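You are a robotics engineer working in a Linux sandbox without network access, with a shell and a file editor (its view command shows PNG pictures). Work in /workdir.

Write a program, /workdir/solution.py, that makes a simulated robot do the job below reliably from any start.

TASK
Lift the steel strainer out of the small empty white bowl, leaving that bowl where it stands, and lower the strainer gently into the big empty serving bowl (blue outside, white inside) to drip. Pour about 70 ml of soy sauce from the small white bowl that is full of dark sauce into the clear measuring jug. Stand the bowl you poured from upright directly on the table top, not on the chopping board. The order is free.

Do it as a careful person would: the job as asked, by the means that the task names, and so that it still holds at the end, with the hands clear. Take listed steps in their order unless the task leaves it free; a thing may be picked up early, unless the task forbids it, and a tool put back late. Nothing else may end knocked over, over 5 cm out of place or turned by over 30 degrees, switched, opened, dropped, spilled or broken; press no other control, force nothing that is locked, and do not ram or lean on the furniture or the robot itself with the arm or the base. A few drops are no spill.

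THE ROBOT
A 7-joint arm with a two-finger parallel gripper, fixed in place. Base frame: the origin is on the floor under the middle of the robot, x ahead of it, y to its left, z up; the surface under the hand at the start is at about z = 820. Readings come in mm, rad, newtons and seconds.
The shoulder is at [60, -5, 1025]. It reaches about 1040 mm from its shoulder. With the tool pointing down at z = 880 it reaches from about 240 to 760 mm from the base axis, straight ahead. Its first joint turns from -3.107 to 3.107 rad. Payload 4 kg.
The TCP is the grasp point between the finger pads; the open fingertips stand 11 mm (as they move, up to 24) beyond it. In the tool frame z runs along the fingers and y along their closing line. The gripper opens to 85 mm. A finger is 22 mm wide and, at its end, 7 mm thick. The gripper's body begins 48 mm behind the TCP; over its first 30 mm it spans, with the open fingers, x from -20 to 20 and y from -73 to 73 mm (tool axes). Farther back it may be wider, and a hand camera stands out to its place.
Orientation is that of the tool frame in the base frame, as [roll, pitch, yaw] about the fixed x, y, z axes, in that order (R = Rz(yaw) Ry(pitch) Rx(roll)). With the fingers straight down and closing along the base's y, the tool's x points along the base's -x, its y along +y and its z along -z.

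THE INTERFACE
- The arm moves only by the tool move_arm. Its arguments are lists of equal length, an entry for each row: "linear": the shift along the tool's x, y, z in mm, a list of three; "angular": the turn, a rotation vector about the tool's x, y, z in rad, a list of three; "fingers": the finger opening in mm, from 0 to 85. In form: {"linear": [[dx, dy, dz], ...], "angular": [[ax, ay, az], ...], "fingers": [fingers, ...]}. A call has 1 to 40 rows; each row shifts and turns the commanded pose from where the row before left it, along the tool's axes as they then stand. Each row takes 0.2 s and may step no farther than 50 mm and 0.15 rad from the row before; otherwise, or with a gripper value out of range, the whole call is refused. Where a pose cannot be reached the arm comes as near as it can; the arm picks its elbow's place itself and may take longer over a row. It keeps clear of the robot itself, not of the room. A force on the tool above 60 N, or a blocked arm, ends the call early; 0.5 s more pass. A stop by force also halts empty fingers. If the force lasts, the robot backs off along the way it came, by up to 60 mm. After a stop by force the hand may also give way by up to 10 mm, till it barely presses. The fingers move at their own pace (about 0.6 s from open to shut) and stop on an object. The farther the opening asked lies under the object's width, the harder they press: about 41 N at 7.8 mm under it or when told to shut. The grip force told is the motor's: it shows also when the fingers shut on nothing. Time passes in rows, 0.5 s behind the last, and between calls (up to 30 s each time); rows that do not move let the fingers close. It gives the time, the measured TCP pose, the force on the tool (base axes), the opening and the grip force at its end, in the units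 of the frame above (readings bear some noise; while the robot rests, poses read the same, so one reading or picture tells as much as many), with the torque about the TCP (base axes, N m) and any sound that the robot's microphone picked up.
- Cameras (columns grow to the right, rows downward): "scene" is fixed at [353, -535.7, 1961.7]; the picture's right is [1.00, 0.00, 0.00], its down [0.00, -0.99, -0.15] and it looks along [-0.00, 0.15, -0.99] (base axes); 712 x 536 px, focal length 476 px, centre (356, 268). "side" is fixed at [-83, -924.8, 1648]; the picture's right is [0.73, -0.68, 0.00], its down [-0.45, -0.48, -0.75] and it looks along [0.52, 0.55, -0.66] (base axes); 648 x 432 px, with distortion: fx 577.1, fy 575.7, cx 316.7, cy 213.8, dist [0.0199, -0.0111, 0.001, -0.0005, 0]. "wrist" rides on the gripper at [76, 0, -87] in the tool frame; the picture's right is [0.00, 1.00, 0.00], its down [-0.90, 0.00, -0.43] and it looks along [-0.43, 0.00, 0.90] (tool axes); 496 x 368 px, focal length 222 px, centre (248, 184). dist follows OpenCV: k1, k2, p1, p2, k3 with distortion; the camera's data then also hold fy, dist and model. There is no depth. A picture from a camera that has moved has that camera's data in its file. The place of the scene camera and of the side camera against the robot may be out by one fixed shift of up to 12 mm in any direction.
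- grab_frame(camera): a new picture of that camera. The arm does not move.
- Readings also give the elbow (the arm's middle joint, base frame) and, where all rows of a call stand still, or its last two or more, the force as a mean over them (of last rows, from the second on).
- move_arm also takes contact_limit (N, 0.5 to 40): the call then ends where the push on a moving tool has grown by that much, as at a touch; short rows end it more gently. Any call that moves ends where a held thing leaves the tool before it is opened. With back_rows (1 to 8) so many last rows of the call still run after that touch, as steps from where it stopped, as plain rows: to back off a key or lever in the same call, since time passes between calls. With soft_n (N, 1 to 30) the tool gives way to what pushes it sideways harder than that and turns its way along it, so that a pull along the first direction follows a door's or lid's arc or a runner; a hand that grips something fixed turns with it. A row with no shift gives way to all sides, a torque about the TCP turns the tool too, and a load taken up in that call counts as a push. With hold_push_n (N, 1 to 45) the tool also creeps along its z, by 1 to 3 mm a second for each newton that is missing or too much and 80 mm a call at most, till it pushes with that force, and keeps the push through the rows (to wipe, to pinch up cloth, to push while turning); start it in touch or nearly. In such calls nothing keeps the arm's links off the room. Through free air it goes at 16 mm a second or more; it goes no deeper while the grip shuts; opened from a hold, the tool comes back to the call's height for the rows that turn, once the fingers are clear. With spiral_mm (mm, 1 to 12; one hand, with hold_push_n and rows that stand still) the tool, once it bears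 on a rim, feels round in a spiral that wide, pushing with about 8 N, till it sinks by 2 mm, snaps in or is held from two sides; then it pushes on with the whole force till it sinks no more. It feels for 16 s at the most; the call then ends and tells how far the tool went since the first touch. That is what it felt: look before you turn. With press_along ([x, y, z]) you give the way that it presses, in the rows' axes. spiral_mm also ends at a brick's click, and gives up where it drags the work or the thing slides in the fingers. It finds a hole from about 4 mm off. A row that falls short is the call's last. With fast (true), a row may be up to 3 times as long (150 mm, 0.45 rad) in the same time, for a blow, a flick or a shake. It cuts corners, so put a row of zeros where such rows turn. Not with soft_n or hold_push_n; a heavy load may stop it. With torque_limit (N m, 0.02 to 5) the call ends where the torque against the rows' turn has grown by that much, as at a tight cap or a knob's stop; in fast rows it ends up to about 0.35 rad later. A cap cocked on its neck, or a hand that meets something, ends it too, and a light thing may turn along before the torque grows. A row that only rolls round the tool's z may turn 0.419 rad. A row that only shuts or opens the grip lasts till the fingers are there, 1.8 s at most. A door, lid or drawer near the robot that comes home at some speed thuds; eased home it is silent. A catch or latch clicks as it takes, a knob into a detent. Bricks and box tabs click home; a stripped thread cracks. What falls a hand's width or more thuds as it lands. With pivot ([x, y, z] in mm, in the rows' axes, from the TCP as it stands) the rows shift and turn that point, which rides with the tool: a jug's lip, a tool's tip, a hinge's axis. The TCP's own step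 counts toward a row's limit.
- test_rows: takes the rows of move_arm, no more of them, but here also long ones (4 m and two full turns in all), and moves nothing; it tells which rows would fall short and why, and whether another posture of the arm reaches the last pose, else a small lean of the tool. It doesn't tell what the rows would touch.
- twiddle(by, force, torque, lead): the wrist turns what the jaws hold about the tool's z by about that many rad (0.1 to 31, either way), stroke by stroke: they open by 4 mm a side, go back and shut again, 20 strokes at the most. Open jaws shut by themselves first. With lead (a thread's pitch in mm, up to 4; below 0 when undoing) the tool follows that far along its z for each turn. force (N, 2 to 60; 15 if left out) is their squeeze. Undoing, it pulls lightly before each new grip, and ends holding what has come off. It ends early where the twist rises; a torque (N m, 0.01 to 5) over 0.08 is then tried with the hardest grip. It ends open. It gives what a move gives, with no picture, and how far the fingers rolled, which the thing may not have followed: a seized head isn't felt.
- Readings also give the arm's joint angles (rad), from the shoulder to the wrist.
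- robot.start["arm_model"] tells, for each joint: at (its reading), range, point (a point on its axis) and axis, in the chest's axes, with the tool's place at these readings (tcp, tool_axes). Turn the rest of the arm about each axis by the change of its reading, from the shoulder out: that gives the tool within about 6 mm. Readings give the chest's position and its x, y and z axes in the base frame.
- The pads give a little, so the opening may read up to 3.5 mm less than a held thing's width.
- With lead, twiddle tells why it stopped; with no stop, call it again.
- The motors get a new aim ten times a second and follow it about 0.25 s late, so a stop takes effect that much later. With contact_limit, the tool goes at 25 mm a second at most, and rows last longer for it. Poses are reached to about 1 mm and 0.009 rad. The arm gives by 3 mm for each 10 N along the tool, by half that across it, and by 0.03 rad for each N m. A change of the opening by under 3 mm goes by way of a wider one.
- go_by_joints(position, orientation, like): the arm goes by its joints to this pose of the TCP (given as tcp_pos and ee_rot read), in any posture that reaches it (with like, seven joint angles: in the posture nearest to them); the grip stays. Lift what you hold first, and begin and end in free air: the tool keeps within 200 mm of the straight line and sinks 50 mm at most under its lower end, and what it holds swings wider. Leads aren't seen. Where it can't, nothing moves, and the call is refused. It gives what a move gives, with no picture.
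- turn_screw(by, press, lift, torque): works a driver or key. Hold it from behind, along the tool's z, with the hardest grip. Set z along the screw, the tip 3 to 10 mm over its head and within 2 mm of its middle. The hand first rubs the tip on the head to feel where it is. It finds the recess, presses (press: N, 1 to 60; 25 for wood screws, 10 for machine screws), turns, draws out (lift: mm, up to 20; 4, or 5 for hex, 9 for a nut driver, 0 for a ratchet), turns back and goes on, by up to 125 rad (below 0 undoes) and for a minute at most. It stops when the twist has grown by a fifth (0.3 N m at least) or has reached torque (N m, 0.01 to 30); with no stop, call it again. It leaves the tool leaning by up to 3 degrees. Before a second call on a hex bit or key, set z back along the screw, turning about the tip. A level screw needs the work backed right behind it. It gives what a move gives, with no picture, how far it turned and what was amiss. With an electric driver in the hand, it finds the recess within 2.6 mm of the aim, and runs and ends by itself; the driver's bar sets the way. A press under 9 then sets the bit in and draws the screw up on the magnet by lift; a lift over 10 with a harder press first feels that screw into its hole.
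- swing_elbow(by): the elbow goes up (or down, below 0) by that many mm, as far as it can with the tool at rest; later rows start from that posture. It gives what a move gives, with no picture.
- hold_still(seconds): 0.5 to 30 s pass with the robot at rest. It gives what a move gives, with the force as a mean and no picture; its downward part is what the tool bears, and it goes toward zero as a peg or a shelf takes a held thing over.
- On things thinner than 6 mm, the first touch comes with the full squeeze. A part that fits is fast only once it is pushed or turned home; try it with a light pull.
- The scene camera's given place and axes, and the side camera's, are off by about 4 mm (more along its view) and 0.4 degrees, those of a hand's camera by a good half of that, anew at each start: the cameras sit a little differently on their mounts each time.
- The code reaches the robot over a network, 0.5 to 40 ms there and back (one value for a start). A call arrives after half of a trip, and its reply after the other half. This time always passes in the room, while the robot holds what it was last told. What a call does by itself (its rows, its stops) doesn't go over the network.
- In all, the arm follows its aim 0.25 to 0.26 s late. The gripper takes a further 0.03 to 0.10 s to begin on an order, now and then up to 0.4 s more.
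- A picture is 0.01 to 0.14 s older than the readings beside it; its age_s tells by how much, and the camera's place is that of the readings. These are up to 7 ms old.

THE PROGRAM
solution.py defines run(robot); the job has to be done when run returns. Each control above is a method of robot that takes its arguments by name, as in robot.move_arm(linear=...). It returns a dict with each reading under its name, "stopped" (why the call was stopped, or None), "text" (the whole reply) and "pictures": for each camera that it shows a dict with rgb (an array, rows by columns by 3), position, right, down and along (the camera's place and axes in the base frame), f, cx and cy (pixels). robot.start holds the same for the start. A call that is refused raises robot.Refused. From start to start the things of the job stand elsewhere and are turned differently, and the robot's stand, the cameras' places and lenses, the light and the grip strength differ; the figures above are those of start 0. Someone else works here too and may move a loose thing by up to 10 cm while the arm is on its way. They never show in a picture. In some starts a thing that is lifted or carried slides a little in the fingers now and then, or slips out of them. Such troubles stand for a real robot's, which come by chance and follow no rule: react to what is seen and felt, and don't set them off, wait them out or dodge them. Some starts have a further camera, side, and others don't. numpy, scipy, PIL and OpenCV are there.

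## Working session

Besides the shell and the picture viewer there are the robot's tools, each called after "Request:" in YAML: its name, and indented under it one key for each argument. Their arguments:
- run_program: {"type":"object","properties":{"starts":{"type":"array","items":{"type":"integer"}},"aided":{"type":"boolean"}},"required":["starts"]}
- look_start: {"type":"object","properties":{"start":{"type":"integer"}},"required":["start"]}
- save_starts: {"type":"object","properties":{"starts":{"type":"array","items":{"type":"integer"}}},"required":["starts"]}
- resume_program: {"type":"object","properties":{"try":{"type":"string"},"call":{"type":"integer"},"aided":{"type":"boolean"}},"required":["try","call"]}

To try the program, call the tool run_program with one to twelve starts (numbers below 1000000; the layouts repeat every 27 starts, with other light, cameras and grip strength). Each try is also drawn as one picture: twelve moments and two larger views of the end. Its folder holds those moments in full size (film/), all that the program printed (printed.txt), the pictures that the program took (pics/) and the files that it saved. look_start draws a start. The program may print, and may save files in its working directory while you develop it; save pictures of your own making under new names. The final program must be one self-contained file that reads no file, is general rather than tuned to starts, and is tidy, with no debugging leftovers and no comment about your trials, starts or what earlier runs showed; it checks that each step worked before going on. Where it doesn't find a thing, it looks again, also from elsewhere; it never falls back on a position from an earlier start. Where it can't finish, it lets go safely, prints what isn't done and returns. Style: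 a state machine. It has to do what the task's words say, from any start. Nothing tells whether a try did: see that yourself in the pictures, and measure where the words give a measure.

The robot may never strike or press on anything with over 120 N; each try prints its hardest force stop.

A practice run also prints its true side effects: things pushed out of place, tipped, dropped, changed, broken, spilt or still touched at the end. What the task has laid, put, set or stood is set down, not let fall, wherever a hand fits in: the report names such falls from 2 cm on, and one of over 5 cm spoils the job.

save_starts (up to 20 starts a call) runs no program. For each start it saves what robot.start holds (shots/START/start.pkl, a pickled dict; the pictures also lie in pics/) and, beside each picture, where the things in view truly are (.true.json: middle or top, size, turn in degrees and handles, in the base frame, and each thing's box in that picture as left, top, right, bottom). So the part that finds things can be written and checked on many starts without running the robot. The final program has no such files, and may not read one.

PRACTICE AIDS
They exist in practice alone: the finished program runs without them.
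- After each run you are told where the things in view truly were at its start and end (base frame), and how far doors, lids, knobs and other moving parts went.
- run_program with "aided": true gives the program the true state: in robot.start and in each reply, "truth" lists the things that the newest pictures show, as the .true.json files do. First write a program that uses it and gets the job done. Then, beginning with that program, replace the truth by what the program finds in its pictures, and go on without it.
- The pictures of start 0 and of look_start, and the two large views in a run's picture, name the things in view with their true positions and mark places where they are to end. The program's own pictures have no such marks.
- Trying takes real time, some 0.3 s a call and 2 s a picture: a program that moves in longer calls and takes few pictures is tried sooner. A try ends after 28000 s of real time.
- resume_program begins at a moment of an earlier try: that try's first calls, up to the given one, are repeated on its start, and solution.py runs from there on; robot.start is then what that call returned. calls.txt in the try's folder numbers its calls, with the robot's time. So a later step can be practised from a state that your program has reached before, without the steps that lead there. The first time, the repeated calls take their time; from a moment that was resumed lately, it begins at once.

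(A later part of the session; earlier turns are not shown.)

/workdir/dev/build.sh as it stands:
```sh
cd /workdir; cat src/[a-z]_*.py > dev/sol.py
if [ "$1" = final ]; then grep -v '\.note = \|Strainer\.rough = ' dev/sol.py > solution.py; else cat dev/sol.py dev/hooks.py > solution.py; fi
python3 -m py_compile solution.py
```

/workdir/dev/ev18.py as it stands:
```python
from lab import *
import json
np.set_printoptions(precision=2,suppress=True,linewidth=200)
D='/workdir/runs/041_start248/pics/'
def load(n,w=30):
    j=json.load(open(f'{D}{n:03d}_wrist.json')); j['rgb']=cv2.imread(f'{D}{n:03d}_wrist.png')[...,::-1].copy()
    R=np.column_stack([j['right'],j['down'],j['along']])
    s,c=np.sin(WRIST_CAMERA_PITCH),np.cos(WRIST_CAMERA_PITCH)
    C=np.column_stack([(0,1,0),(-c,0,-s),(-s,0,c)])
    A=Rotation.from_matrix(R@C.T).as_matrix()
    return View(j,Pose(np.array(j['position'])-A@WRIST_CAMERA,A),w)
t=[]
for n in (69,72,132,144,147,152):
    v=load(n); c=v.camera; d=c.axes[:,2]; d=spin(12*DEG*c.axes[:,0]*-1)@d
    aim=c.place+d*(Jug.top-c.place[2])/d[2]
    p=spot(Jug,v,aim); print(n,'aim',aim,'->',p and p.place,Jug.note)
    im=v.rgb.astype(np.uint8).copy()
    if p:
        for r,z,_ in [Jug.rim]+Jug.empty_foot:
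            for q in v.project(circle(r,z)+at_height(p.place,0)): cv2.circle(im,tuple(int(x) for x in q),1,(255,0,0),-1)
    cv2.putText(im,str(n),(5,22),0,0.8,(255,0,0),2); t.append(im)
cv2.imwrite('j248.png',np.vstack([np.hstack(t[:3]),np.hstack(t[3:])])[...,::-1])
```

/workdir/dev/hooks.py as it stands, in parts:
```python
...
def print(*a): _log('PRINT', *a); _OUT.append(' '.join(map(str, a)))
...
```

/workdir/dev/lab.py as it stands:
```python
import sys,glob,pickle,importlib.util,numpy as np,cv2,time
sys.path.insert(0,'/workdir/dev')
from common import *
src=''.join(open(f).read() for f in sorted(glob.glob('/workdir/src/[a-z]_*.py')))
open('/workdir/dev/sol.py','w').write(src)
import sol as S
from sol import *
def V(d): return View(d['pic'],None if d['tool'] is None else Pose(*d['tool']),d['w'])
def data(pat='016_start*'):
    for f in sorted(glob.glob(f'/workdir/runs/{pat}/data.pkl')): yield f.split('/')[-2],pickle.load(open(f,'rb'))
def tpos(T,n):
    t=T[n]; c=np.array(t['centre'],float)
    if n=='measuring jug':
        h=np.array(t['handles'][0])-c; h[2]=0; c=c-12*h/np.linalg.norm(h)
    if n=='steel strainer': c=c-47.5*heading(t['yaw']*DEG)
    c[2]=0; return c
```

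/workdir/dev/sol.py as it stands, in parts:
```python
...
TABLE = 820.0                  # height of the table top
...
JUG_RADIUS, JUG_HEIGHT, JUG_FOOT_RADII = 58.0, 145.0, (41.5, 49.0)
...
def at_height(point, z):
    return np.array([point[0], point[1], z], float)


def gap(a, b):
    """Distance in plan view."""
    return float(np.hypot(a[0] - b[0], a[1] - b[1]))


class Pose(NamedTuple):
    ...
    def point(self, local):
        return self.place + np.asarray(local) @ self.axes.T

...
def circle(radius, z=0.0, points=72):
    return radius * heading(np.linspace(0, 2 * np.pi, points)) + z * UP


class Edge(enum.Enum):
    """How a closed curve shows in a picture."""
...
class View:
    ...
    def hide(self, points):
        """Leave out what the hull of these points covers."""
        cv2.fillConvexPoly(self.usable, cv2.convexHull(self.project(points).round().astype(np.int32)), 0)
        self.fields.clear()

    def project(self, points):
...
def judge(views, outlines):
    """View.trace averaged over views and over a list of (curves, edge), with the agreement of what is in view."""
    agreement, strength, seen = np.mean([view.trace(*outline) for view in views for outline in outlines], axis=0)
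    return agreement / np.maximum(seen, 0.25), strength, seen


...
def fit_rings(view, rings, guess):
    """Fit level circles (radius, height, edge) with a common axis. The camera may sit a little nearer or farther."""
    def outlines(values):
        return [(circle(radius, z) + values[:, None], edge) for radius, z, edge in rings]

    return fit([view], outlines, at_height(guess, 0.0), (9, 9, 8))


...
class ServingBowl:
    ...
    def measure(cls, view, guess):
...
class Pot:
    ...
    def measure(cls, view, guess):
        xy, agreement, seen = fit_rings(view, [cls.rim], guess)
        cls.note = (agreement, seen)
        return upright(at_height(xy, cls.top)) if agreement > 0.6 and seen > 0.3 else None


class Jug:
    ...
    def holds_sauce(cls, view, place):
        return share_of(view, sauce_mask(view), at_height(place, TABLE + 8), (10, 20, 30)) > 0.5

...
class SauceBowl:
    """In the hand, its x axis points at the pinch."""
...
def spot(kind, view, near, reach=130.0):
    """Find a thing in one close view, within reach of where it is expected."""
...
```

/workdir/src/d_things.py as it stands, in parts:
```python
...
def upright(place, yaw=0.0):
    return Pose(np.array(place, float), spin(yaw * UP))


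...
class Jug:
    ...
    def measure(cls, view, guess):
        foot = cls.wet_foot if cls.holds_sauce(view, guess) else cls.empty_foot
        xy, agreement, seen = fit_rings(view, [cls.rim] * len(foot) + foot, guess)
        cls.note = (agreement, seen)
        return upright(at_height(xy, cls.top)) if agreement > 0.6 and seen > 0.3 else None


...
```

```bash
cd /workdir/dev && nproc && cat > ev19.py <<'EOF'
from lab import *
from multiprocessing import Pool
np.set_printoptions(precision=2,suppress=True,linewidth=200)
def feats(view,guess):
    wet=Jug.holds_sauce(view,guess)
    foot=Jug.wet_foot if wet else Jug.empty_foot
    def outl(rings,values): return [(circle(r,z)+values[:,None],e) for r,z,e in rings]
    xy,ag,seen=fit_rings(view,[Jug.rim]*len(foot)+foot,guess)
    ra,_,rs=judge([view],outl([Jug.rim],xy[None]))
    bowl=SauceBowl.measure(view,at_height(xy,SauceBowl.top)) is not None
    return xy,wet,ag,seen,ra[0],rs[0],bowl
def one(f):
    out=[]
    try: VS=pickle.load(open(f,'rb'))
    except Exception as e: return out
    for i,d in enumerate(VS):
        T=d['truth']
        if d['cam']!='wrist' or d['state'] not in('find_bowl','grip_bowl','carry_to_jug','check_jug','check_bowl'): continue
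        if 'measuring jug' not in T or 'small bowl' not in T: continue
        v=V(d)
        if d['inside'] is not None:
            v.hide((v.tool@Pose(*d['inside'])).point(SauceBowl.body))
        for kind,name in(('jug','measuring jug'),('bowl','small bowl')):
            if kind=='bowl' and d['inside'] is not None: continue
            p=at_height(tpos(T,name),Jug.top)
            px=v.project(at_height(p,TABLE)[None])[0]
            if not(40<px[0]<456 and 20<px[1]<348) or np.linalg.norm(v.camera.place-p)>420: continue
            if kind=='bowl':
                for off in((0,0,0),):
                    s=spot(Jug,v,p,40.0)
                    if s is None: out.append((f.split('/')[-2],i,d['state'],kind,None)); continue
                    out.append((f.split('/')[-2],i,d['state'],kind,gap(s.place,p),*feats(v,s.place)[1:]))
            else:
                r=feats(v,p); out.append((f.split('/')[-2],i,d['state'],kind,gap(r[0],p),*r[1:]))
    return out
if __name__=='__main__':
    fs=sorted(glob.glob('/workdir/runs/0[2-4]*/views.pkl'))
    with Pool(8) as P: R=sum(P.map(one,fs,1),[])
    pickle.dump(R,open('ev19.pkl','wb')); print(len(R))
EOF
OMP_NUM_THREADS=1 timeout 560 python3 ev19.py
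```

```text
2
1004
```

```bash
cd /workdir/dev && cat > ev19b.py <<'EOF'
import pickle,numpy as np
np.set_printoptions(precision=2,suppress=True,linewidth=200)
R=pickle.load(open('ev19.pkl','rb'))
B=[r for r in R if r[3]=='bowl']; print('bowl views',len(B),'accepted as jug',sum(r[4] is not None for r in B))
for r in B:
    if r[4] is not None: print(r[:3],np.array(r[4:],float))
J=[r for r in R if r[3]=='jug']
for st in sorted({r[2] for r in J}):
    for wet in (False,True):
        A=np.array([r[4:] for r in J if r[2]==st and r[5]==wet],float)
        if len(A)==0: continue
        ok=(A[:,2]>0.6)&(A[:,3]>0.3); good=A[:,0]<12
        print(st,'wet' if wet else 'dry',len(A),'accepted',ok.sum(),'of which near',(ok&good).sum(),'taken for bowl',A[ok,6].sum())
        if (ok&good).any():
            print('   agreement',np.percentile(A[ok&good,2],[0,2,10,50]),'rim',np.percentile(A[ok&good,4],[0,2,10,50]),'rim seen',np.percentile(A[ok&good,5],[0,2,10,50]))
EOF
python3 ev19b.py
```

```text
bowl views 541 accepted as jug 131
('020_start133', 5, 'grip_bowl') [4.59 1.   0.66 0.45 0.   0.03 1.  ]
('020_start134', 5, 'grip_bowl') [14.53  1.    0.91  0.45 -0.03  0.07  0.  ]
('023_start137', 26, 'find_bowl') [25.01  1.    0.71  1.    0.45  1.    0.  ]
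('023_start137', 28, 'grip_bowl') [12.86  1.    0.76  0.56  0.08  0.29  0.  ]
('023_start137', 29, 'grip_bowl') [0.85 1.   0.98 0.31 0.   0.   1.  ]
('023_start138', 27, 'grip_bowl') [18.67  1.    0.9   0.47 -0.01  0.08  0.  ]
('023_start139', 27, 'grip_bowl') [18.03  1.    0.94  0.46  0.15  0.08  0.  ]
('023_start139', 51, 'check_bowl') [9.59 1.   0.64 0.96 0.28 0.93 1.  ]
('023_start140', 27, 'grip_bowl') [15.19  1.    0.95  0.45  0.05  0.06  0.  ]
('023_start141', 27, 'grip_bowl') [38.93  1.    0.63  0.51 -0.    0.14  0.  ]
('023_start141', 35, 'grip_bowl') [12.3   1.    0.8   0.54  0.09  0.24  1.  ]
('023_start141', 36, 'grip_bowl') [9.31 1.   0.62 0.33 0.   0.   1.  ]
('023_start142', 28, 'grip_bowl') [17.55  1.    0.95  0.46  0.1   0.07  1.  ]
('023_start143', 28, 'grip_bowl') [13.73  1.    0.94  0.47  0.09  0.07  0.  ]
('023_start144', 27, 'grip_bowl') [17.55  1.    0.96  0.47  0.2   0.08  0.  ]
('023_start145', 28, 'grip_bowl') [17.83  1.    0.95  0.47  0.16  0.08  0.  ]
('023_start146', 27, 'grip_bowl') [15.76  1.    0.97  0.46  0.18  0.07  0.  ]
('023_start147', 36, 'grip_bowl') [16.91  1.    0.93  0.45  0.    0.06  0.  ]
('023_start147', 63, 'check_bowl') [7.24 1.   0.61 0.97 0.23 0.95 1.  ]
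('023_start148', 27, 'grip_bowl') [17.6   1.    0.96  0.47  0.21  0.08  0.  ]
('023_start148', 35, 'grip_bowl') [17.99  1.    0.98  0.46  0.22  0.07  0.  ]
('029_start137', 26, 'find_bowl') [25.5   1.    0.71  1.    0.46  1.    0.  ]
('029_start137', 28, 'grip_bowl') [13.48  1.    0.77  0.56  0.13  0.28  0.  ]
('029_start137', 29, 'grip_bowl') [9.62 1.   0.9  0.33 0.   0.   1.  ]
('029_start137', 34, 'find_bowl') [25.24  1.    0.69  1.    0.41  1.    0.  ]
('029_start137', 36, 'grip_bowl') [13.92  1.    0.77  0.56  0.09  0.28  0.  ]
('029_start137', 37, 'grip_bowl') [10.19  1.    0.97  0.31  0.    0.    1.  ]
('029_start141', 27, 'grip_bowl') [36.9   1.    0.67  0.48  0.    0.1   0.  ]
('029_start141', 35, 'grip_bowl') [3.02 1.   0.63 0.48 0.11 0.08 1.  ]
('029_start141', 43, 'grip_bowl') [3.64 1.   0.65 0.48 0.14 0.08 1.  ]
('029_start141', 80, 'check_jug') [21.38  1.    0.6   0.85  0.13  0.71  1.  ]
('029_start147', 55, 'check_bowl') [7.96 1.   0.6  0.99 0.24 0.97 1.  ]
('029_start149', 57, 'check_jug') [18.18  1.    0.61  0.66  0.11  0.54  0.  ]
('029_start150', 28, 'grip_bowl') [20.8   1.    0.97  0.45  0.12  0.06  0.  ]
('029_start151', 23, 'find_bowl') [5.31 1.   0.64 1.   0.29 1.   1.  ]
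('029_start151', 26, 'grip_bowl') [5.25 1.   0.64 1.   0.28 1.   1.  ]
('029_start151', 27, 'grip_bowl') [10.04  1.    0.83  0.53  0.22  0.24  1.  ]
('029_start151', 28, 'grip_bowl') [18.78  1.    0.99  0.3   0.    0.    1.  ]
('029_start152', 27, 'grip_bowl') [14.28  1.    0.95  0.45  0.06  0.06  0.  ]
('029_start153', 23, 'find_bowl') [6.73 1.   0.61 1.   0.23 1.   1.  ]
('029_start153', 26, 'grip_bowl') [6.76 1.   0.6  1.   0.21 1.   1.  ]
('029_start153', 27, 'grip_bowl') [13.77  1.    0.89  0.47  0.06  0.11  1.  ]
('029_start154', 28, 'grip_bowl') [16.37  1.    0.99  0.44  0.15  0.04  0.  ]
('029_start154', 52, 'check_bowl') [5.18 1.   0.61 1.   0.24 1.   1.  ]
('029_start155', 28, 'grip_bowl') [20.3   1.    0.93  0.45  0.05  0.07  0.  ]
('029_start156', 28, 'grip_bowl') [13.26  1.    0.98  0.44  0.11  0.04  1.  ]
('029_start157', 23, 'find_bowl') [7.67 1.   0.61 1.   0.22 1.   1.  ]
('029_start157', 26, 'grip_bowl') [8.12 1.   0.61 1.   0.22 1.   1.  ]
('029_start157', 27, 'grip_bowl') [ 9.77  1.    0.77  0.53 -0.08  0.22  1.  ]
('034_start137', 26, 'find_bowl') [24.95  1.    0.7   1.    0.44  1.    0.  ]
('034_start137', 28, 'grip_bowl') [13.26  1.    0.77  0.56  0.12  0.28  0.  ]
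('034_start137', 29, 'grip_bowl') [9.31 1.   0.99 0.31 0.   0.   1.  ]
('034_start137', 36, 'grip_bowl') [13.68  1.    0.79  0.52 -0.02  0.21  1.  ]
('034_start155', 28, 'grip_bowl') [2.25 1.   0.74 0.45 0.04 0.03 1.  ]
('034_start155', 53, 'check_bowl') [4.7  1.   0.6  1.   0.25 1.   1.  ]
('034_start156', 28, 'grip_bowl') [13.38  1.    0.98  0.45  0.17  0.06  0.  ]
('034_start212', 27, 'grip_bowl') [14.8   1.    0.86  0.5   0.11  0.17  0.  ]
('034_start212', 34, 'grip_bowl') [8.81 1.   0.6  1.   0.25 1.   1.  ]
('034_start212', 35, 'grip_bowl') [20.73  1.    0.86  0.5   0.1   0.15  0.  ]
('035_start137', 26, 'find_bowl') [24.98  1.    0.7   1.    0.44  1.    0.  ]
('035_start137', 28, 'grip_bowl') [12.99  1.    0.78  0.54  0.05  0.24  0.  ]
('035_start141', 27, 'grip_bowl') [41.    1.    0.72  0.43 -0.    0.04  0.  ]
('035_start141', 35, 'grip_bowl') [2.36 1.   0.29 0.46 0.07 0.06 1.  ]
('035_start141', 72, 'check_jug') [18.41  1.    0.6   0.8   0.08  0.59  1.  ]
('035_start148', 27, 'grip_bowl') [16.67  1.    0.96  0.44 -0.02  0.03  0.  ]
('035_start155', 27, 'grip_bowl') [3.62 1.   0.7  0.44 0.03 0.01 1.  ]
('035_start156', 28, 'grip_bowl') [13.48  1.    0.97  0.43 -0.01  0.01  0.  ]
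('035_start201', 27, 'grip_bowl') [19.88  1.    0.99  0.43  0.11  0.03  0.  ]
('035_start201', 57, 'check_bowl') [10.58  1.    0.62  0.94  0.27  0.89  1.  ]
('035_start212', 27, 'grip_bowl') [15.18  1.    0.91  0.48  0.18  0.12  0.  ]
('035_start218', 26, 'find_bowl') [25.67  1.    0.69  1.    0.39  1.    0.  ]
('035_start218', 27, 'grip_bowl') [8.55 1.   0.61 1.   0.22 1.   1.  ]
('035_start218', 28, 'grip_bowl') [10.23  1.    0.86  0.5   0.1   0.16  1.  ]
('035_start218', 37, 'grip_bowl') [12.33  1.    0.81  0.53  0.05  0.21  1.  ]
('035_start218', 54, 'grip_bowl') [16.69  1.    0.89  0.44 -0.02  0.04  0.  ]
('037_start134', 27, 'grip_bowl') [15.2   1.    0.89  0.49  0.14  0.14  1.  ]
('037_start134', 32, 'find_bowl') [3.52 1.   0.62 1.   0.26 1.   1.  ]
('037_start134', 35, 'grip_bowl') [2.84 1.   0.61 1.   0.25 1.   1.  ]
('037_start134', 36, 'grip_bowl') [10.61  1.    0.93  0.44 -0.02  0.06  0.  ]
('037_start134', 42, 'find_bowl') [3.15 1.   0.62 1.   0.26 1.   1.  ]
('037_start134', 45, 'grip_bowl') [3.49 1.   0.61 1.   0.24 1.   1.  ]
('037_start134', 46, 'grip_bowl') [12.17  1.    0.92  0.44 -0.03  0.06  0.  ]
('037_start134', 71, 'check_jug') [14.44  1.    0.64  0.77  0.1   0.54  0.  ]
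('037_start141', 27, 'grip_bowl') [12.82  1.    0.89  0.48  0.03  0.11  1.  ]
('037_start141', 36, 'grip_bowl') [11.72  1.    0.79  0.52 -0.05  0.21  1.  ]
('037_start141', 37, 'grip_bowl') [12.95  1.    0.98  0.31  0.    0.    1.  ]
('037_start141', 46, 'grip_bowl') [7.41 1.   0.79 0.53 0.01 0.22 1.  ]
('037_start141', 47, 'grip_bowl') [10.01  1.    0.98  0.3   0.    0.    1.  ]
('037_start153', 23, 'find_bowl') [6.87 1.   0.61 1.   0.23 1.   1.  ]
('037_start153', 26, 'grip_bowl') [6.74 1.   0.6  1.   0.22 1.   1.  ]
('037_start153', 27, 'grip_bowl') [13.75  1.    0.89  0.48  0.06  0.12  1.  ]
('037_start153', 35, 'grip_bowl') [6.39 1.   0.6  1.   0.21 1.   1.  ]
('037_start153', 36, 'grip_bowl') [13.74  1.    0.91  0.47  0.13  0.11  1.  ]
('037_start153', 42, 'find_bowl') [7.7  1.   0.62 1.   0.25 1.   1.  ]
('037_start153', 46, 'grip_bowl') [13.03  1.    0.79  0.53  0.02  0.22  1.  ]
('037_start18', 23, 'find_bowl') [6.16 1.   0.6  1.   0.21 1.   1.  ]
('037_start18', 26, 'grip_bowl') [6.32 1.   0.61 1.   0.22 1.   1.  ]
('037_start18', 27, 'grip_bowl') [10.51  1.    0.93  0.48  0.2   0.11  1.  ]
('037_start18', 32, 'find_bowl') [5.93 1.   0.61 1.   0.23 1.   1.  ]
('037_start18', 35, 'grip_bowl') [6.04 1.   0.6  1.   0.21 1.   1.  ]
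('037_start18', 36, 'grip_bowl') [9.76 1.   0.8  0.52 0.01 0.21 1.  ]
('037_start18', 42, 'find_bowl') [6.15 1.   0.62 1.   0.25 1.   1.  ]
('037_start18', 45, 'grip_bowl') [6.03 1.   0.62 1.   0.25 1.   1.  ]
('037_start18', 46, 'grip_bowl') [ 8.89  1.    0.78  0.53 -0.05  0.22  1.  ]
('037_start26', 23, 'find_bowl') [6.93 1.   0.63 1.   0.26 1.   1.  ]
('037_start26', 26, 'grip_bowl') [6.19 1.   0.62 1.   0.25 1.   1.  ]
('037_start26', 27, 'grip_bowl') [15.14  1.    0.94  0.44 -0.02  0.04  0.  ]
('037_start26', 32, 'find_bowl') [6.58 1.   0.63 1.   0.26 1.   1.  ]
('037_start26', 35, 'grip_bowl') [6.57 1.   0.63 1.   0.26 1.   1.  ]
('037_start26', 36, 'grip_bowl') [15.1   1.    0.94  0.44 -0.03  0.04  0.  ]
('037_start26', 42, 'find_bowl') [6.26 1.   0.63 1.   0.27 1.   1.  ]
('037_start26', 45, 'grip_bowl') [6.2  1.   0.63 1.   0.27 1.   1.  ]
('037_start26', 46, 'grip_bowl') [14.63  1.    0.94  0.44 -0.02  0.04  0.  ]
('037_start26', 75, 'check_bowl') [7.05 1.   0.61 1.   0.25 1.   1.  ]
('037_start26', 76, 'check_jug') [23.65  1.    0.63  0.9   0.2   0.79  0.  ]
('037_start6', 27, 'grip_bowl') [12.2   1.    0.81  0.55  0.24  0.26  1.  ]
('037_start6', 28, 'grip_bowl') [13.71  1.    1.    0.31  0.    0.    1.  ]
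('037_start6', 36, 'grip_bowl') [15.09  1.    0.84  0.49 -0.01  0.15  0.  ]
('037_start6', 46, 'grip_bowl') [3.38 1.   0.68 0.42 0.   0.   1.  ]
('040_start148', 27, 'grip_bowl') [16.76  1.    0.99  0.45  0.18  0.05  0.  ]
('040_start153', 23, 'find_bowl') [6.5  1.   0.62 1.   0.24 1.   1.  ]
('040_start153', 26, 'grip_bowl') [6.72 1.   0.6  1.   0.21 1.   1.  ]
('040_start153', 27, 'grip_bowl') [13.5   1.    0.9   0.48  0.08  0.11  1.  ]
('040_start155', 27, 'grip_bowl') [6.33 1.   0.73 0.45 0.03 0.03 1.  ]
('040_start155', 31, 'find_bowl') [10.21  1.    0.6   0.92  0.18  0.83  1.  ]
('040_start155', 35, 'grip_bowl') [9.57 1.   0.65 0.44 0.04 0.03 1.  ]
('040_start156', 28, 'grip_bowl') [13.62  1.    0.96  0.44  0.12  0.06  0.  ]
('040_start221', 27, 'grip_bowl') [17.26  1.    0.96  0.45  0.07  0.06  0.  ]
('040_start237', 28, 'grip_bowl') [15.91  1.    0.94  0.46  0.06  0.07  0.  ]
('040_start237', 37, 'grip_bowl') [15.74  1.    0.94  0.45  0.    0.06  0.  ]
('040_start237', 65, 'check_jug') [13.4   1.    0.64  0.72 -0.15  0.43  1.  ]
carry_to_jug dry 210 accepted 165 of which near 165 taken for bowl 0.0
   agreement [0.6  0.63 0.66 0.76] rim [0.   0.57 0.65 0.81] rim seen [0.07 0.26 0.35 0.69]
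check_bowl dry 47 accepted 0 of which near 0 taken for bowl 0.0
check_jug wet 48 accepted 48 of which near 48 taken for bowl 0.0
   agreement [0.86 0.87 0.88 0.91] rim [0.73 0.75 0.77 0.83] rim seen [1. 1. 1. 1.]
find_bowl dry 136 accepted 97 of which near 97 taken for bowl 0.0
   agreement [0.61 0.62 0.72 0.9 ] rim [0.61 0.67 0.78 0.83] rim seen [0.27 0.29 0.44 1.  ]
grip_bowl dry 22 accepted 1 of which near 1 taken for bowl 0.0
   agreement [0.6 0.6 0.6 0.6] rim [0.81 0.81 0.81 0.81] rim seen [0.53 0.53 0.53 0.53]
```

```bash
cd /workdir/dev && cat > ev19c.py <<'EOF'
import pickle,numpy as np
np.set_printoptions(precision=2,suppress=True,linewidth=200)
R=pickle.load(open('ev19.pkl','rb'))
for r in R:
    if r[3]=='jug' and r[6]>0.6 and r[7]>0.3 and r[8]<0.66: print(r[:3],np.array(r[4:],float))
print('false, highest rim',np.sort([r[8] for r in R if r[3]=='bowl' and r[4] is not None])[::-1][:12])
EOF
python3 ev19c.py
```

```text
('023_start137', 35, 'carry_to_jug') [0.91 0.   0.7  0.59 0.64 0.54 0.  ]
('023_start137', 36, 'carry_to_jug') [0.73 0.   0.69 0.58 0.64 0.54 0.  ]
('023_start140', 33, 'carry_to_jug') [2.93 0.   0.75 0.71 0.62 0.43 0.  ]
('023_start146', 25, 'find_bowl') [3.41 0.   0.61 0.35 0.61 0.46 0.  ]
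('023_start148', 41, 'carry_to_jug') [2.68 0.   0.69 0.9  0.58 0.79 0.  ]
('023_start148', 42, 'carry_to_jug') [2.96 0.   0.7  0.9  0.59 0.79 0.  ]
('029_start147', 33, 'carry_to_jug') [4.59 0.   0.66 0.88 0.64 0.77 0.  ]
('029_start147', 34, 'carry_to_jug') [4.67 0.   0.66 0.88 0.64 0.76 0.  ]
('029_start149', 36, 'carry_to_jug') [5.2  0.   0.64 0.5  0.65 0.34 0.  ]
('029_start152', 33, 'carry_to_jug') [3.51 0.   0.68 0.37 0.   0.07 0.  ]
('029_start152', 34, 'carry_to_jug') [5.1  0.   0.73 0.9  0.66 0.79 0.  ]
('029_start152', 35, 'carry_to_jug') [5.04 0.   0.73 0.9  0.64 0.79 0.  ]
('029_start154', 24, 'find_bowl') [6.83 0.   0.66 0.33 0.66 0.27 0.  ]
('029_start154', 33, 'carry_to_jug') [4.06 0.   0.78 0.37 0.43 0.15 0.  ]
('035_start148', 33, 'carry_to_jug') [2.71 0.   0.7  0.87 0.63 0.74 0.  ]
('035_start148', 34, 'carry_to_jug') [2.57 0.   0.7  0.87 0.63 0.74 0.  ]
('035_start212', 33, 'carry_to_jug') [3.21 0.   0.79 0.36 0.44 0.14 0.  ]
('035_start218', 60, 'carry_to_jug') [1.96 0.   0.75 0.87 0.66 0.73 0.  ]
('035_start218', 61, 'carry_to_jug') [1.99 0.   0.75 0.85 0.66 0.7  0.  ]
('040_start148', 33, 'carry_to_jug') [2.27 0.   0.69 0.9  0.57 0.8  0.  ]
('040_start148', 34, 'carry_to_jug') [2.24 0.   0.7  0.88 0.59 0.76 0.  ]
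('040_start221', 33, 'carry_to_jug') [2.72 0.   0.77 0.72 0.64 0.44 0.  ]
false, highest rim [0.46 0.45 0.44 0.44 0.41 0.39 0.29 0.28 0.28 0.27 0.27 0.27]
```

```bash
cd /workdir && python3 - <<'EOF'
p='src/d_things.py'; s=open(p).read()
old='''        foot = cls.wet_foot if cls.holds_sauce(view, guess) else cls.empty_foot
        xy, agreement, seen = fit_rings(view, [cls.rim] * len(foot) + foot, guess)
        cls.note = (agreement, seen)
        return upright(at_height(xy, cls.top)) if agreement > 0.6 and seen > 0.3 else None
'''
new='''        """The sauce in a bowl looks like a wet foot, so over such a foot the rim has to show by itself."""
        wet = cls.holds_sauce(view, guess)
        foot = cls.wet_foot if wet else cls.empty_foot
        xy, agreement, seen = fit_rings(view, [cls.rim] * len(foot) + foot, guess)
        rim = judge([view], [(circle(JUG_RADIUS, cls.top)[None] + xy, Edge.ANY)])[0][0]
        cls.note = (agreement, seen, rim)
        found = agreement > 0.6 and seen > 0.3 and (rim > 0.55 or not wet)
        return upright(at_height(xy, cls.top)) if found else None
'''
assert old in s; open(p,'w').write(s.replace(old,new))
EOF
cd dev && python3 ev18.py && cp ev19.pkl ev19_old.pkl && OMP_NUM_THREADS=1 sed -i 's/Pool(8)/Pool(2)/' ev19.py && OMP_NUM_THREADS=1 timeout 540 python3 ev19.py && python3 ev19b.py
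```

```text
69 aim [ 464.64 -434.07  965.  ] -> None (np.float32(0.21884222), np.float32(0.97753906), np.float32(0.35054788))
72 aim [ 464.78 -443.48  965.  ] -> None (np.float32(0.29569), np.float32(0.94986975), np.float32(0.28925624))
132 aim [ 454.7  -434.79  965.  ] -> None (np.float32(0.2664721), np.float32(0.6364712), np.float32(0.4685404))
144 aim [ 129.74 -175.46  965.  ] -> [ 171.44 -297.43  965.  ] (np.float32(0.854974), np.float32(1.0), np.float32(0.7432923))
147 aim [ 319.44 -294.9   965.  ] -> None (np.float32(0.33343607), np.float32(1.0), np.float32(0.2527984))
152 aim [ 411.71 -216.74  965.  ] -> None (np.float32(0.25400573), np.float32(0.87000865), np.float32(0.3324872))
1004
bowl views 541 accepted as jug 0
carry_to_jug dry 210 accepted 165 of which near 165 taken for bowl 0.0
   agreement [0.6  0.63 0.66 0.76] rim [0.   0.57 0.65 0.81] rim seen [0.07 0.26 0.35 0.69]
check_bowl dry 47 accepted 0 of which near 0 taken for bowl 0.0
check_jug wet 48 accepted 48 of which near 48 taken for bowl 0.0
   agreement [0.86 0.87 0.88 0.91] rim [0.73 0.75 0.77 0.83] rim seen [1. 1. 1. 1.]
find_bowl dry 136 accepted 97 of which near 97 taken for bowl 0.0
   agreement [0.61 0.62 0.72 0.9 ] rim [0.61 0.67 0.78 0.83] rim seen [0.27 0.29 0.44 1.  ]
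grip_bowl dry 22 accepted 1 of which near 1 taken for bowl 0.0
   agreement [0.6 0.6 0.6 0.6] rim [0.81 0.81 0.81 0.81] rim seen [0.53 0.53 0.53 0.53]
```

```bash
cd /workdir && sh dev/build.sh final && cp solution.py dev/final_v5.py && diff dev/final_v4.py solution.py; awk 'length>120' solution.py | wc -l; grep -n 'note\|pickle\|open(\|truth' solution.py; python3 -m pyflakes solution.py 2>&1 | head
```

```text
599c599,601
<         foot = cls.wet_foot if cls.holds_sauce(view, guess) else cls.empty_foot
---
>         """The sauce in a bowl looks like a wet foot, so over such a foot the rim has to show by itself."""
>         wet = cls.holds_sauce(view, guess)
>         foot = cls.wet_foot if wet else cls.empty_foot
601c603,605
<         return upright(at_height(xy, cls.top)) if agreement > 0.6 and seen > 0.3 else None
---
>         rim = judge([view], [(circle(JUG_RADIUS, cls.top)[None] + xy, Edge.ANY)])[0][0]
>         found = agreement > 0.6 and seen > 0.3 and (rim > 0.55 or not wet)
>         return upright(at_height(xy, cls.top)) if found else None
0
python3.13: No module named pyflakes
```

Request:
run_program:
  starts: [260,261,262,263,264,265,266,267,268,269,270,271]

```text
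start 260: the program ran to its end; ended at 438 s after 144 calls; force stops 0; side effects: none; picture: runs/042_start260/film.png
truly, at the start (base frame, mm): steel strainer middle [687.0, 55.0, 851.0], turned -173.0 degrees; serving bowl middle [440.0, 270.0, 870.0], turned -90.0 degrees; small bowl middle [737.0, -101.0, 845.0], turned 100.0 degrees; measuring jug middle [411.0, 11.0, 892.0], turned 89.0 degrees; work table top [680.0, 50.0, 820.0], turned -90.0 degrees
truly, at the end (base frame, mm): steel strainer middle [429.0, 257.0, 861.0], turned -138.0 degrees; serving bowl middle [440.0, 270.0, 870.0], turned -90.0 degrees; small bowl middle [527.0, -159.0, 841.0], turned 140.0 degrees; measuring jug middle [411.0, 11.0, 892.0], turned 89.0 degrees; work table top [680.0, 50.0, 820.0], turned -90.0 degrees
truly, parts that move: left table drawer slides from 0 (shut) to 320 (open) mm: 0 at the start, 0 to 0 on the way, 0 at the end; right table drawer slides from 0 (shut) to 320 (open) mm: 0 at the start, 0 to 0 on the way, 0 at the end
Done; about 65 ml poured.

start 261: the program ran to its end; ended at 658 s after 191 calls; force stops 0; side effects: none; picture: runs/042_start261/film.png
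truly, at the start (base frame, mm): steel strainer middle [595.0, -376.0, 851.0], turned 142.0 degrees; serving bowl middle [423.0, -107.0, 870.0], turned -39.0 degrees; small bowl middle [554.0, -684.0, 841.0], turned -112.0 degrees; measuring jug middle [182.0, -323.0, 892.0], turned -62.0 degrees; work table top [587.0, -375.0, 820.0], turned -135.0 degrees
truly, at the end (base frame, mm): steel strainer middle [408.0, -99.0, 861.0], turned 149.0 degrees; serving bowl middle [423.0, -107.0, 870.0], turned -39.0 degrees; small bowl middle [315.0, -455.0, 841.0], turned -44.0 degrees; measuring jug middle [182.0, -323.0, 892.0], turned -62.0 degrees; work table top [587.0, -375.0, 820.0], turned -135.0 degrees
lift_bowl: a move ended early (stopped in row 9: the held thing left the tool; the commanded pose is now the measured one)
Done; about 71 ml poured.
The sauce bowl slipped from the fingers on the way, and may have spilt some sauce.

start 262: the program ran to its end; ended at 576 s after 156 calls; force stops 0; side effects: none; picture: runs/042_start262/film.png
truly, at the start (base frame, mm): steel strainer middle [631.0, -411.0, 851.0], turned 142.0 degrees; serving bowl middle [556.0, -31.0, 870.0], turned 47.0 degrees; small bowl middle [414.0, -451.0, 841.0], turned 167.0 degrees; measuring jug middle [320.0, -241.0, 892.0], turned -90.0 degrees; work table top [622.0, -410.0, 820.0], turned -135.0 degrees
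truly, at the end (base frame, mm): steel strainer middle [539.0, -31.0, 861.0], turned 179.0 degrees; serving bowl middle [556.0, -31.0, 870.0], turned 47.0 degrees; small bowl middle [505.0, -292.0, 841.0], turned -75.0 degrees; measuring jug middle [320.0, -241.0, 892.0], turned -90.0 degrees; work table top [622.0, -410.0, 820.0], turned -135.0 degrees
Done; about 66 ml poured.

start 263: the program ran to its end; ended at 516 s after 152 calls; force stops 0; side effects: none; picture: runs/042_start263/film.png
truly, at the start (base frame, mm): steel strainer middle [525.0, -376.0, 851.0], turned 142.0 degrees; serving bowl middle [432.0, -36.0, 870.0], turned -146.0 degrees; small bowl middle [461.0, -547.0, 845.0], turned 155.0 degrees; measuring jug middle [172.0, -331.0, 892.0], turned -142.0 degrees; work table top [516.0, -375.0, 820.0], turned -135.0 degrees
truly, at the end (base frame, mm): steel strainer middle [416.0, -32.0, 861.0], turned 164.0 degrees; serving bowl middle [432.0, -36.0, 870.0], turned -146.0 degrees; small bowl middle [374.0, -271.0, 841.0], turned -66.0 degrees; measuring jug middle [172.0, -331.0, 892.0], turned -142.0 degrees; work table top [516.0, -375.0, 820.0], turned -135.0 degrees; right table drawer middle [146.0, -450.0, 721.0], slid to 0.0 (shut 0.0, open 320.0)
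truly, parts that move: right table drawer slides from 0 (shut) to 320 (open) mm: 0 at the start, 0 to 0 on the way, 0 at the end; left table drawer slides from 0 (shut) to 320 (open) mm: 0 at the start, 0 to 0 on the way, 0 at the end
Done; about 66 ml poured.

start 264: the program ran to its end; ended at 569 s after 154 calls; force stops 0; side effects: none; picture: runs/042_start264/film.png
truly, at the start (base frame, mm): steel strainer middle [560.0, -411.0, 851.0], turned 142.0 degrees; serving bowl middle [499.0, -63.0, 870.0], turned 144.0 degrees; small bowl middle [487.0, -566.0, 845.0], turned 13.0 degrees; measuring jug middle [325.0, -309.0, 892.0], turned -92.0 degrees; work table top [552.0, -410.0, 820.0], turned -135.0 degrees; small bowl middle [594.0, -446.0, 845.0], turned 47.0 degrees
truly, at the end (base frame, mm): steel strainer middle [481.0, -63.0, 861.0], turned 177.0 degrees; serving bowl middle [499.0, -63.0, 870.0], turned 144.0 degrees; small bowl middle [308.0, -487.0, 841.0], turned 39.0 degrees; measuring jug middle [325.0, -309.0, 892.0], turned -92.0 degrees; work table top [552.0, -410.0, 820.0], turned -135.0 degrees
truly, parts that move: right table drawer slides from 0 (shut) to 320 (open) mm: 0 at the start, 0 to 0 on the way, 0 at the end; left table drawer slides from 0 (shut) to 320 (open) mm: 0 at the start, 0 to 0 on the way, 0 at the end
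Done; about 81 ml poured.

start 265: the program ran to its end; ended at 525 s after 155 calls; force stops 0; side effects: none; picture: runs/042_start265/film.png
truly, at the start (base frame, mm): steel strainer middle [560.0, -411.0, 851.0], turned 142.0 degrees; serving bowl middle [371.0, -185.0, 870.0], turned -42.0 degrees; small bowl middle [554.0, -689.0, 841.0], turned -85.0 degrees; measuring jug middle [91.0, -487.0, 892.0], turned -112.0 degrees; work table top [552.0, -410.0, 820.0], turned -135.0 degrees
truly, at the end (base frame, mm): steel strainer middle [361.0, -171.0, 861.0], turned 125.0 degrees; serving bowl middle [371.0, -185.0, 870.0], turned -42.0 degrees; small bowl middle [300.0, -449.0, 841.0], turned 29.0 degrees; measuring jug middle [91.0, -487.0, 892.0], turned -112.0 degrees; work table top [552.0, -410.0, 820.0], turned -135.0 degrees; right table drawer middle [181.0, -485.0, 721.0], slid to 0.0 (shut 0.0, open 320.0); teaspoon middle [293.0, -640.0, 827.0], turned -35.0 degrees; side plate middle [180.0, -732.0, 830.0], turned -135.0 degrees
truly, parts that move: right table drawer slides from 0 (shut) to 320 (open) mm: 0 at the start, 0 to 0 on the way, 0 at the end
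Done; about 70 ml poured.

start 266: the program ran to its end; ended at 578 s after 158 calls; force stops 0; side effects: none; picture: runs/042_start266/film.png
truly, at the start (base frame, mm): steel strainer middle [595.0, -376.0, 851.0], turned 142.0 degrees; serving bowl middle [433.0, -131.0, 870.0], turned 57.0 degrees; small bowl middle [565.0, -674.0, 841.0], turned -82.0 degrees; measuring jug middle [142.0, -370.0, 892.0], turned -159.0 degrees; work table top [587.0, -375.0, 820.0], turned -135.0 degrees
truly, at the end (base frame, mm): steel strainer middle [417.0, -125.0, 861.0], turned 161.0 degrees; serving bowl middle [433.0, -131.0, 870.0], turned 57.0 degrees; small bowl middle [365.0, -371.0, 841.0], turned 20.0 degrees; measuring jug middle [142.0, -370.0, 892.0], turned -159.0 degrees; work table top [587.0, -375.0, 820.0], turned -135.0 degrees; right table drawer middle [216.0, -450.0, 721.0], slid to 0.0 (shut 0.0, open 320.0)
truly, parts that move: right table drawer slides from 0 (shut) to 320 (open) mm: 0 at the start, 0 to 0 on the way, 0 at the end; left table drawer slides from 0 (shut) to 320 (open) mm: 0 at the start, 0 to 0 on the way, 0 at the end
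Done; about 76 ml poured.

start 267: the program ran to its end; ended at 579 s after 158 calls; force stops 0; side effects: none; picture: runs/042_start267/film.png
truly, at the start (base frame, mm): steel strainer middle [595.0, -447.0, 851.0], turned 142.0 degrees; serving bowl middle [612.0, 0.0, 870.0], turned -49.0 degrees; small bowl middle [347.0, -452.0, 841.0], turned 18.0 degrees; measuring jug middle [149.0, -407.0, 892.0], turned 40.0 degrees; work table top [587.0, -445.0, 820.0], turned -135.0 degrees
truly, at the end (base frame, mm): steel strainer middle [596.0, -1.0, 861.0], turned -174.0 degrees; serving bowl middle [612.0, 0.0, 870.0], turned -49.0 degrees; small bowl middle [353.0, -263.0, 841.0], turned 58.0 degrees; measuring jug middle [149.0, -407.0, 892.0], turned 40.0 degrees; work table top [587.0, -445.0, 820.0], turned -135.0 degrees
Done; about 71 ml poured.

start 268: the program ran to its end; ended at 469 s after 152 calls; force stops 0; side effects: none; picture: runs/042_start268/film.png
truly, at the start (base frame, mm): steel strainer middle [489.0, -411.0, 851.0], turned 142.0 degrees; serving bowl middle [544.0, 59.0, 870.0], turned -136.0 degrees; small bowl middle [490.0, -682.0, 841.0], turned -137.0 degrees; measuring jug middle [17.0, -425.0, 892.0], turned 60.0 degrees; work table top [481.0, -410.0, 820.0], turned -135.0 degrees
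truly, at the end (base frame, mm): steel strainer middle [526.0, 56.0, 862.0], turned -165.0 degrees; serving bowl middle [544.0, 59.0, 870.0], turned -136.0 degrees; small bowl middle [202.0, -384.0, 841.0], turned -2.0 degrees; measuring jug middle [17.0, -425.0, 892.0], turned 60.0 degrees; work table top [481.0, -410.0, 820.0], turned -135.0 degrees; right table drawer middle [110.0, -485.0, 721.0], slid to 0.0 (shut 0.0, open 320.0)
truly, parts that move: left table drawer slides from 0 (shut) to 320 (open) mm: 0 at the start, 0 to 0 on the way, 0 at the end; right table drawer slides from 0 (shut) to 320 (open) mm: 0 at the start, 0 to 0 on the way, 0 at the end
Done; about 65 ml poured.

start 269: the program ran to its end; ended at 517 s after 152 calls; force stops 0; side effects: none; picture: runs/042_start269/film.png
truly, at the start (base frame, mm): steel strainer middle [595.0, -376.0, 851.0], turned 142.0 degrees; serving bowl middle [461.0, -76.0, 870.0], turned 42.0 degrees; small bowl middle [631.0, -598.0, 841.0], turned 132.0 degrees; measuring jug middle [284.0, -418.0, 892.0], turned -136.0 degrees; work table top [587.0, -375.0, 820.0], turned -135.0 degrees
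truly, at the end (base frame, mm): steel strainer middle [445.0, -72.0, 861.0], turned 170.0 degrees; serving bowl middle [461.0, -76.0, 870.0], turned 42.0 degrees; small bowl middle [487.0, -279.0, 841.0], turned -113.0 degrees; measuring jug middle [284.0, -418.0, 892.0], turned -136.0 degrees; work table top [587.0, -375.0, 820.0], turned -135.0 degrees; teaspoon middle [329.0, -605.0, 827.0], turned -35.0 degrees; chopping board middle [575.0, -455.0, 822.0], turned 47.0 degrees; side plate middle [216.0, -696.0, 830.0], turned -135.0 degrees
Done; about 68 ml poured.

start 270: the program ran to its end; ended at 591 s after 160 calls; force stops 0; side effects: none; picture: runs/042_start270/film.png
truly, at the start (base frame, mm): steel strainer middle [595.0, -447.0, 851.0], turned 142.0 degrees; serving bowl middle [379.0, -223.0, 870.0], turned -139.0 degrees; small bowl middle [519.0, -758.0, 841.0], turned 61.0 degrees; measuring jug middle [208.0, -435.0, 892.0], turned 89.0 degrees; work table top [587.0, -445.0, 820.0], turned -135.0 degrees
truly, at the end (base frame, mm): steel strainer middle [365.0, -216.0, 863.0], turned 149.0 degrees; serving bowl middle [379.0, -223.0, 870.0], turned -139.0 degrees; small bowl middle [454.0, -402.0, 841.0], turned 157.0 degrees; measuring jug middle [208.0, -435.0, 892.0], turned 89.0 degrees; work table top [587.0, -445.0, 820.0], turned -135.0 degrees; teaspoon middle [329.0, -675.0, 827.0], turned -35.0 degrees
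Done; about 76 ml poured.

start 271: the program ran to its end; ended at 529 s after 157 calls; force stops 0; side effects: none; picture: runs/042_start271/film.png
truly, at the start (base frame, mm): steel strainer middle [631.0, -411.0, 851.0], turned 142.0 degrees; serving bowl middle [622.0, 45.0, 870.0], turned 45.0 degrees; small bowl middle [552.0, -579.0, 845.0], turned 65.0 degrees; measuring jug middle [265.0, -438.0, 892.0], turned 17.0 degrees; work table top [622.0, -410.0, 820.0], turned -135.0 degrees
truly, at the end (base frame, mm): steel strainer middle [606.0, 43.0, 860.0], turned -174.0 degrees; serving bowl middle [622.0, 45.0, 870.0], turned 45.0 degrees; small bowl middle [360.0, -274.0, 841.0], turned -121.0 degrees; measuring jug middle [265.0, -438.0, 892.0], turned 17.0 degrees; work table top [622.0, -410.0, 820.0], turned -135.0 degrees; teaspoon middle [364.0, -640.0, 827.0], turned -35.0 degrees
Done; about 71 ml poured.
```

```bash
cd /workdir && cat dev/pours.py && python3 dev/pours.py '042_*'; ls runs/042_start264 runs/042_start264/film; python3 -c "
from PIL import Image
print(Image.open('runs/042_start264/film.png').size)"
```

```text
import sys,glob,re
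for f in sorted(glob.glob(f'/workdir/runs/{sys.argv[1]}/log.txt')):
    out=[];tt=None;jug=[]
    for l in open(f):
        m=re.search(r'TRUE tilt (\d+)',l)
        if m: tt=m.group(1)
        m=re.match(r'\s+weigh \((\d+),\) ([\d.-]+) tilt ([\d.]+) load (\S+)',l)
        if m:
            out.append(f'L{float(m.group(2)):.0f}' if m.group(4)=='None' else f'{m.group(3)}({tt})/{m.group(1)}s:{float(m.group(4))-float(m.group(2)):.0f}')
        m=re.search(r'still ([\d.-]+)',l)
        if m: jug.append(f'{float(m.group(1)):.2f}')
    print(f.split('/')[-2][4:],' '.join(out),'| jug',' '.join(jug))
runs/042_start264:
calls.txt
film
film.png
pics
printed.txt
solution.py

runs/042_start264/film:
00_0s.png
01_15s.png
02_33s.png
03_52s.png
04_71s.png
05_99s.png
06_124s.png
07_188s.png
08_265s.png
09_365s.png
10_498s.png
11_569s.png
(1280, 1000)
```

View /workdir/runs/042_start264/film.png

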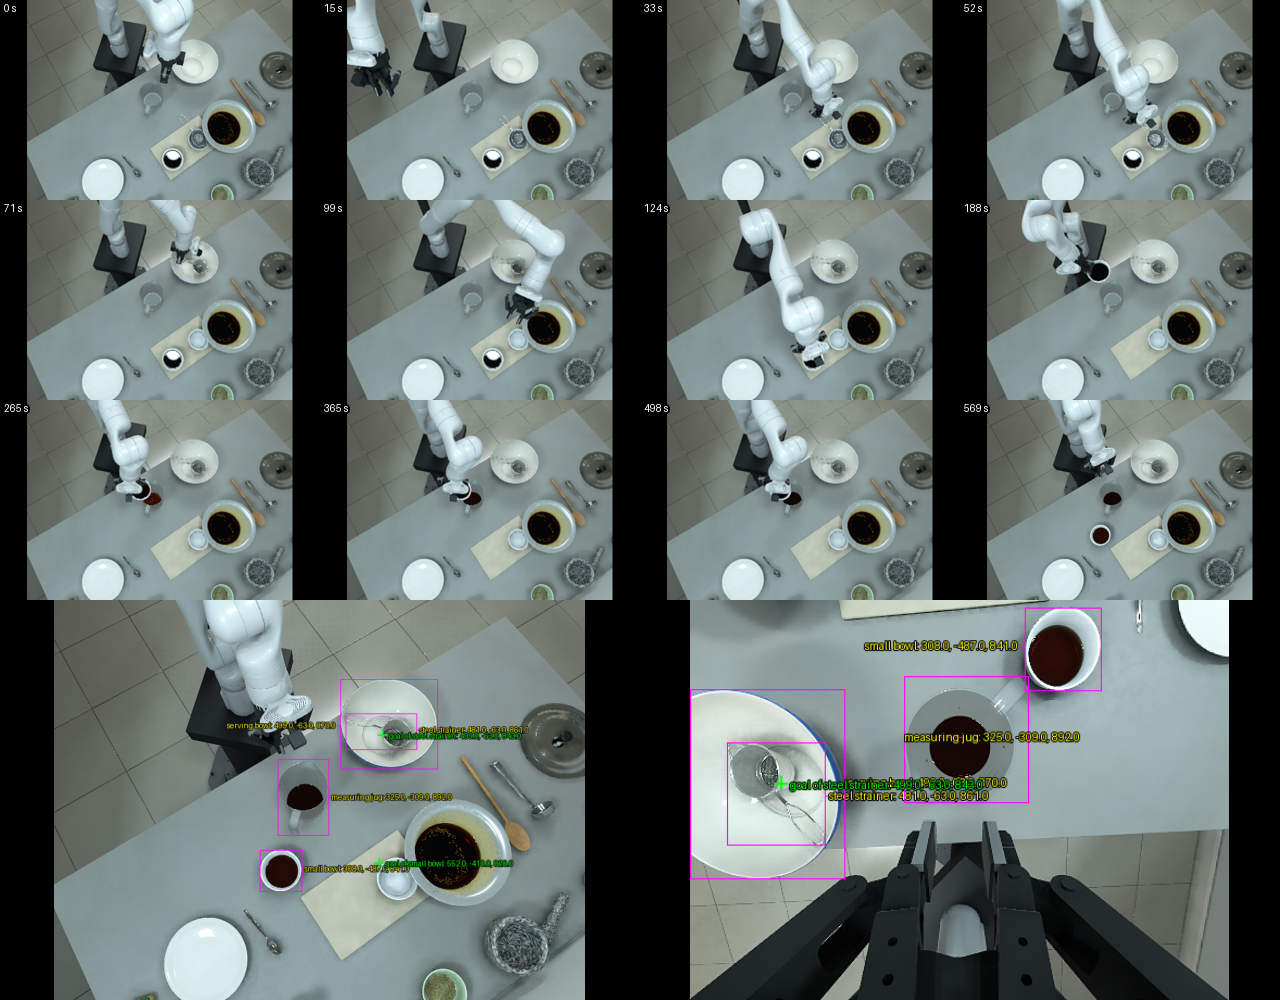

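```bash
cd /workdir && grep -n -i 'hold_still' runs/042_start264/calls.txt | cut -c1-260 | head -30; sed -n '100,104p' runs/042_start264/calls.txt | cut -c1-400; python3 dev/pours.py '04[0]_*'; python3 dev/pours.py '03[457]_*'
```

```text
94:94 188.1 s hold_still
95:95 218.6 s hold_still
96:96 249.1 s hold_still
107:107 264.8 s hold_still
108:108 295.3 s hold_still
109:109 325.8 s hold_still
115:115 334.1 s hold_still
116:116 364.6 s hold_still
117:117 395.1 s hold_still
121:121 400.9 s hold_still
122:122 431.4 s hold_still
123:123 461.9 s hold_still
127:127 467.6 s hold_still
128:128 498.1 s hold_still
129:129 528.6 s hold_still
132:132 537.3 s hold_still
100 253.9 s move_arm
101 253.9 s grab_frame
102 254.0 s grab_frame
103 258.2 s move_arm
104 258.2 s grab_frame
start148 L195 23.3(23)/60s:35 30.2(30)/60s:59 31.5(31)/60s:72 | jug 0.84 0.84 0.83
start153 L194 23.3(22)/60s:26 26.6(25)/60s:44 31.3(29)/60s:64 32.5(31)/60s:72 | jug 0.93 0.92 0.94 0.91
start155 L163 23.3(21)/60s:2 32.0(29)/60s:35 38.8(36)/60s:49 42.4(39)/60s:58 44.0(41)/60s:65 45.2(42)/60s:67 | jug 0.94 0.79 0.77 0.74 0.74 0.75
start156 L192 23.3(23)/60s:37 29.6(29)/60s:59 30.9(31)/60s:72 | jug 0.94 0.93 0.87
start221 L192 23.3(21)/60s:21 27.8(26)/60s:45 32.5(30)/60s:65 33.7(31)/60s:64 34.9(33)/60s:74 | jug 0.91 0.92 0.91 0.89 0.87
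start237 L192 23.3(23)/60s:40 27.2(29)/60s:61 28.4(30)/60s:63 29.6(31)/60s:66 | jug 0.94 0.93 0.87 0.86
start137 L167 23.3(29)/60s:36 29.9(36)/60s:59 31.2(37)/60s:61 32.4(38)/60s:61 33.6(40)/60s:71 | jug 0.83 0.75 0.67 0.67 0.66
start155 L191 23.3(24)/60s:35 30.2(30)/60s:72 | jug 0.94 0.80
start156 L192 23.3(22)/60s:38 29.5(28)/60s:53 32.3(31)/60s:69 | jug 0.94 0.93 0.86
start212 L182 23.3(24)/60s:27 26.4(27)/60s:45 30.9(31)/60s:57 32.7(33)/60s:69 | jug 0.91 0.79 0.77 0.76
start137 L194 23.3(22)/60s:24 27.1(26)/60s:45 31.8(31)/60s:65 33.0(32)/60s:73 | jug 0.80 0.82 0.80 0.73
start141 L134 23.3(18)/60s:-2 33.1(28)/60s:1 42.2(37)/60s:25 46.5(40)/60s:34 53.5(44)/60s:41 59.0(50)/60s:46 | jug 0.90 0.78 0.71 0.65 0.65 0.65
start148 L193 23.3(20)/60s:21 27.9(25)/60s:43 32.9(30)/60s:63 34.1(31)/60s:61 35.3(32)/60s:79 | jug 0.90 0.83 0.83 0.92 0.91
start155 L194 23.3(20)/60s:11 30.3(27)/60s:62 31.5(28)/60s:66 | jug 0.95 0.75 0.77
start156 L192 23.3(22)/60s:28 31.7(34)/60s:72 | jug 0.95 0.91
start201 L191 23.3(20)/60s:15 29.2(25)/60s:43 34.3(30)/60s:60 35.5(32)/60s:67 | jug 0.68 0.61 0.66 0.71
start212 L191 23.3(23)/60s:33 30.5(30)/60s:59 31.9(31)/60s:65 | jug 0.78 0.69 0.71
start218 L168 23.3(22)/60s:8 30.8(32)/60s:52 33.7(35)/60s:53 36.4(39)/60s:70 | jug 0.90 0.90 0.94 0.95
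start134 L192 23.3(23)/60s:34 30.3(30)/60s:67 | jug 0.90 0.90
start141 L195 23.3(21)/60s:25 26.9(27)/60s:54 29.3(29)/60s:61 30.5(30)/60s:71 | jug 0.89 0.94 0.95 0.94
start153 L194 23.3(22)/60s:24 27.2(26)/60s:46 31.5(30)/60s:63 32.7(32)/60s:79 | jug 0.88 0.68 0.66 0.67
start18 L195 23.3(24)/60s:40 28.9(29)/60s:64 30.1(31)/60s:74 | jug 0.72 0.69 0.67
start26 L196 23.3(22)/60s:25 27.0(25)/60s:51 30.2(28)/60s:57 32.2(30)/60s:71 | jug 0.88 0.89 0.92 0.91
start6 L195 23.3(21)/60s:27 26.5(26)/60s:46 31.0(30)/60s:63 32.2(31)/60s:66 | jug 0.88 0.77 0.79 0.76
```

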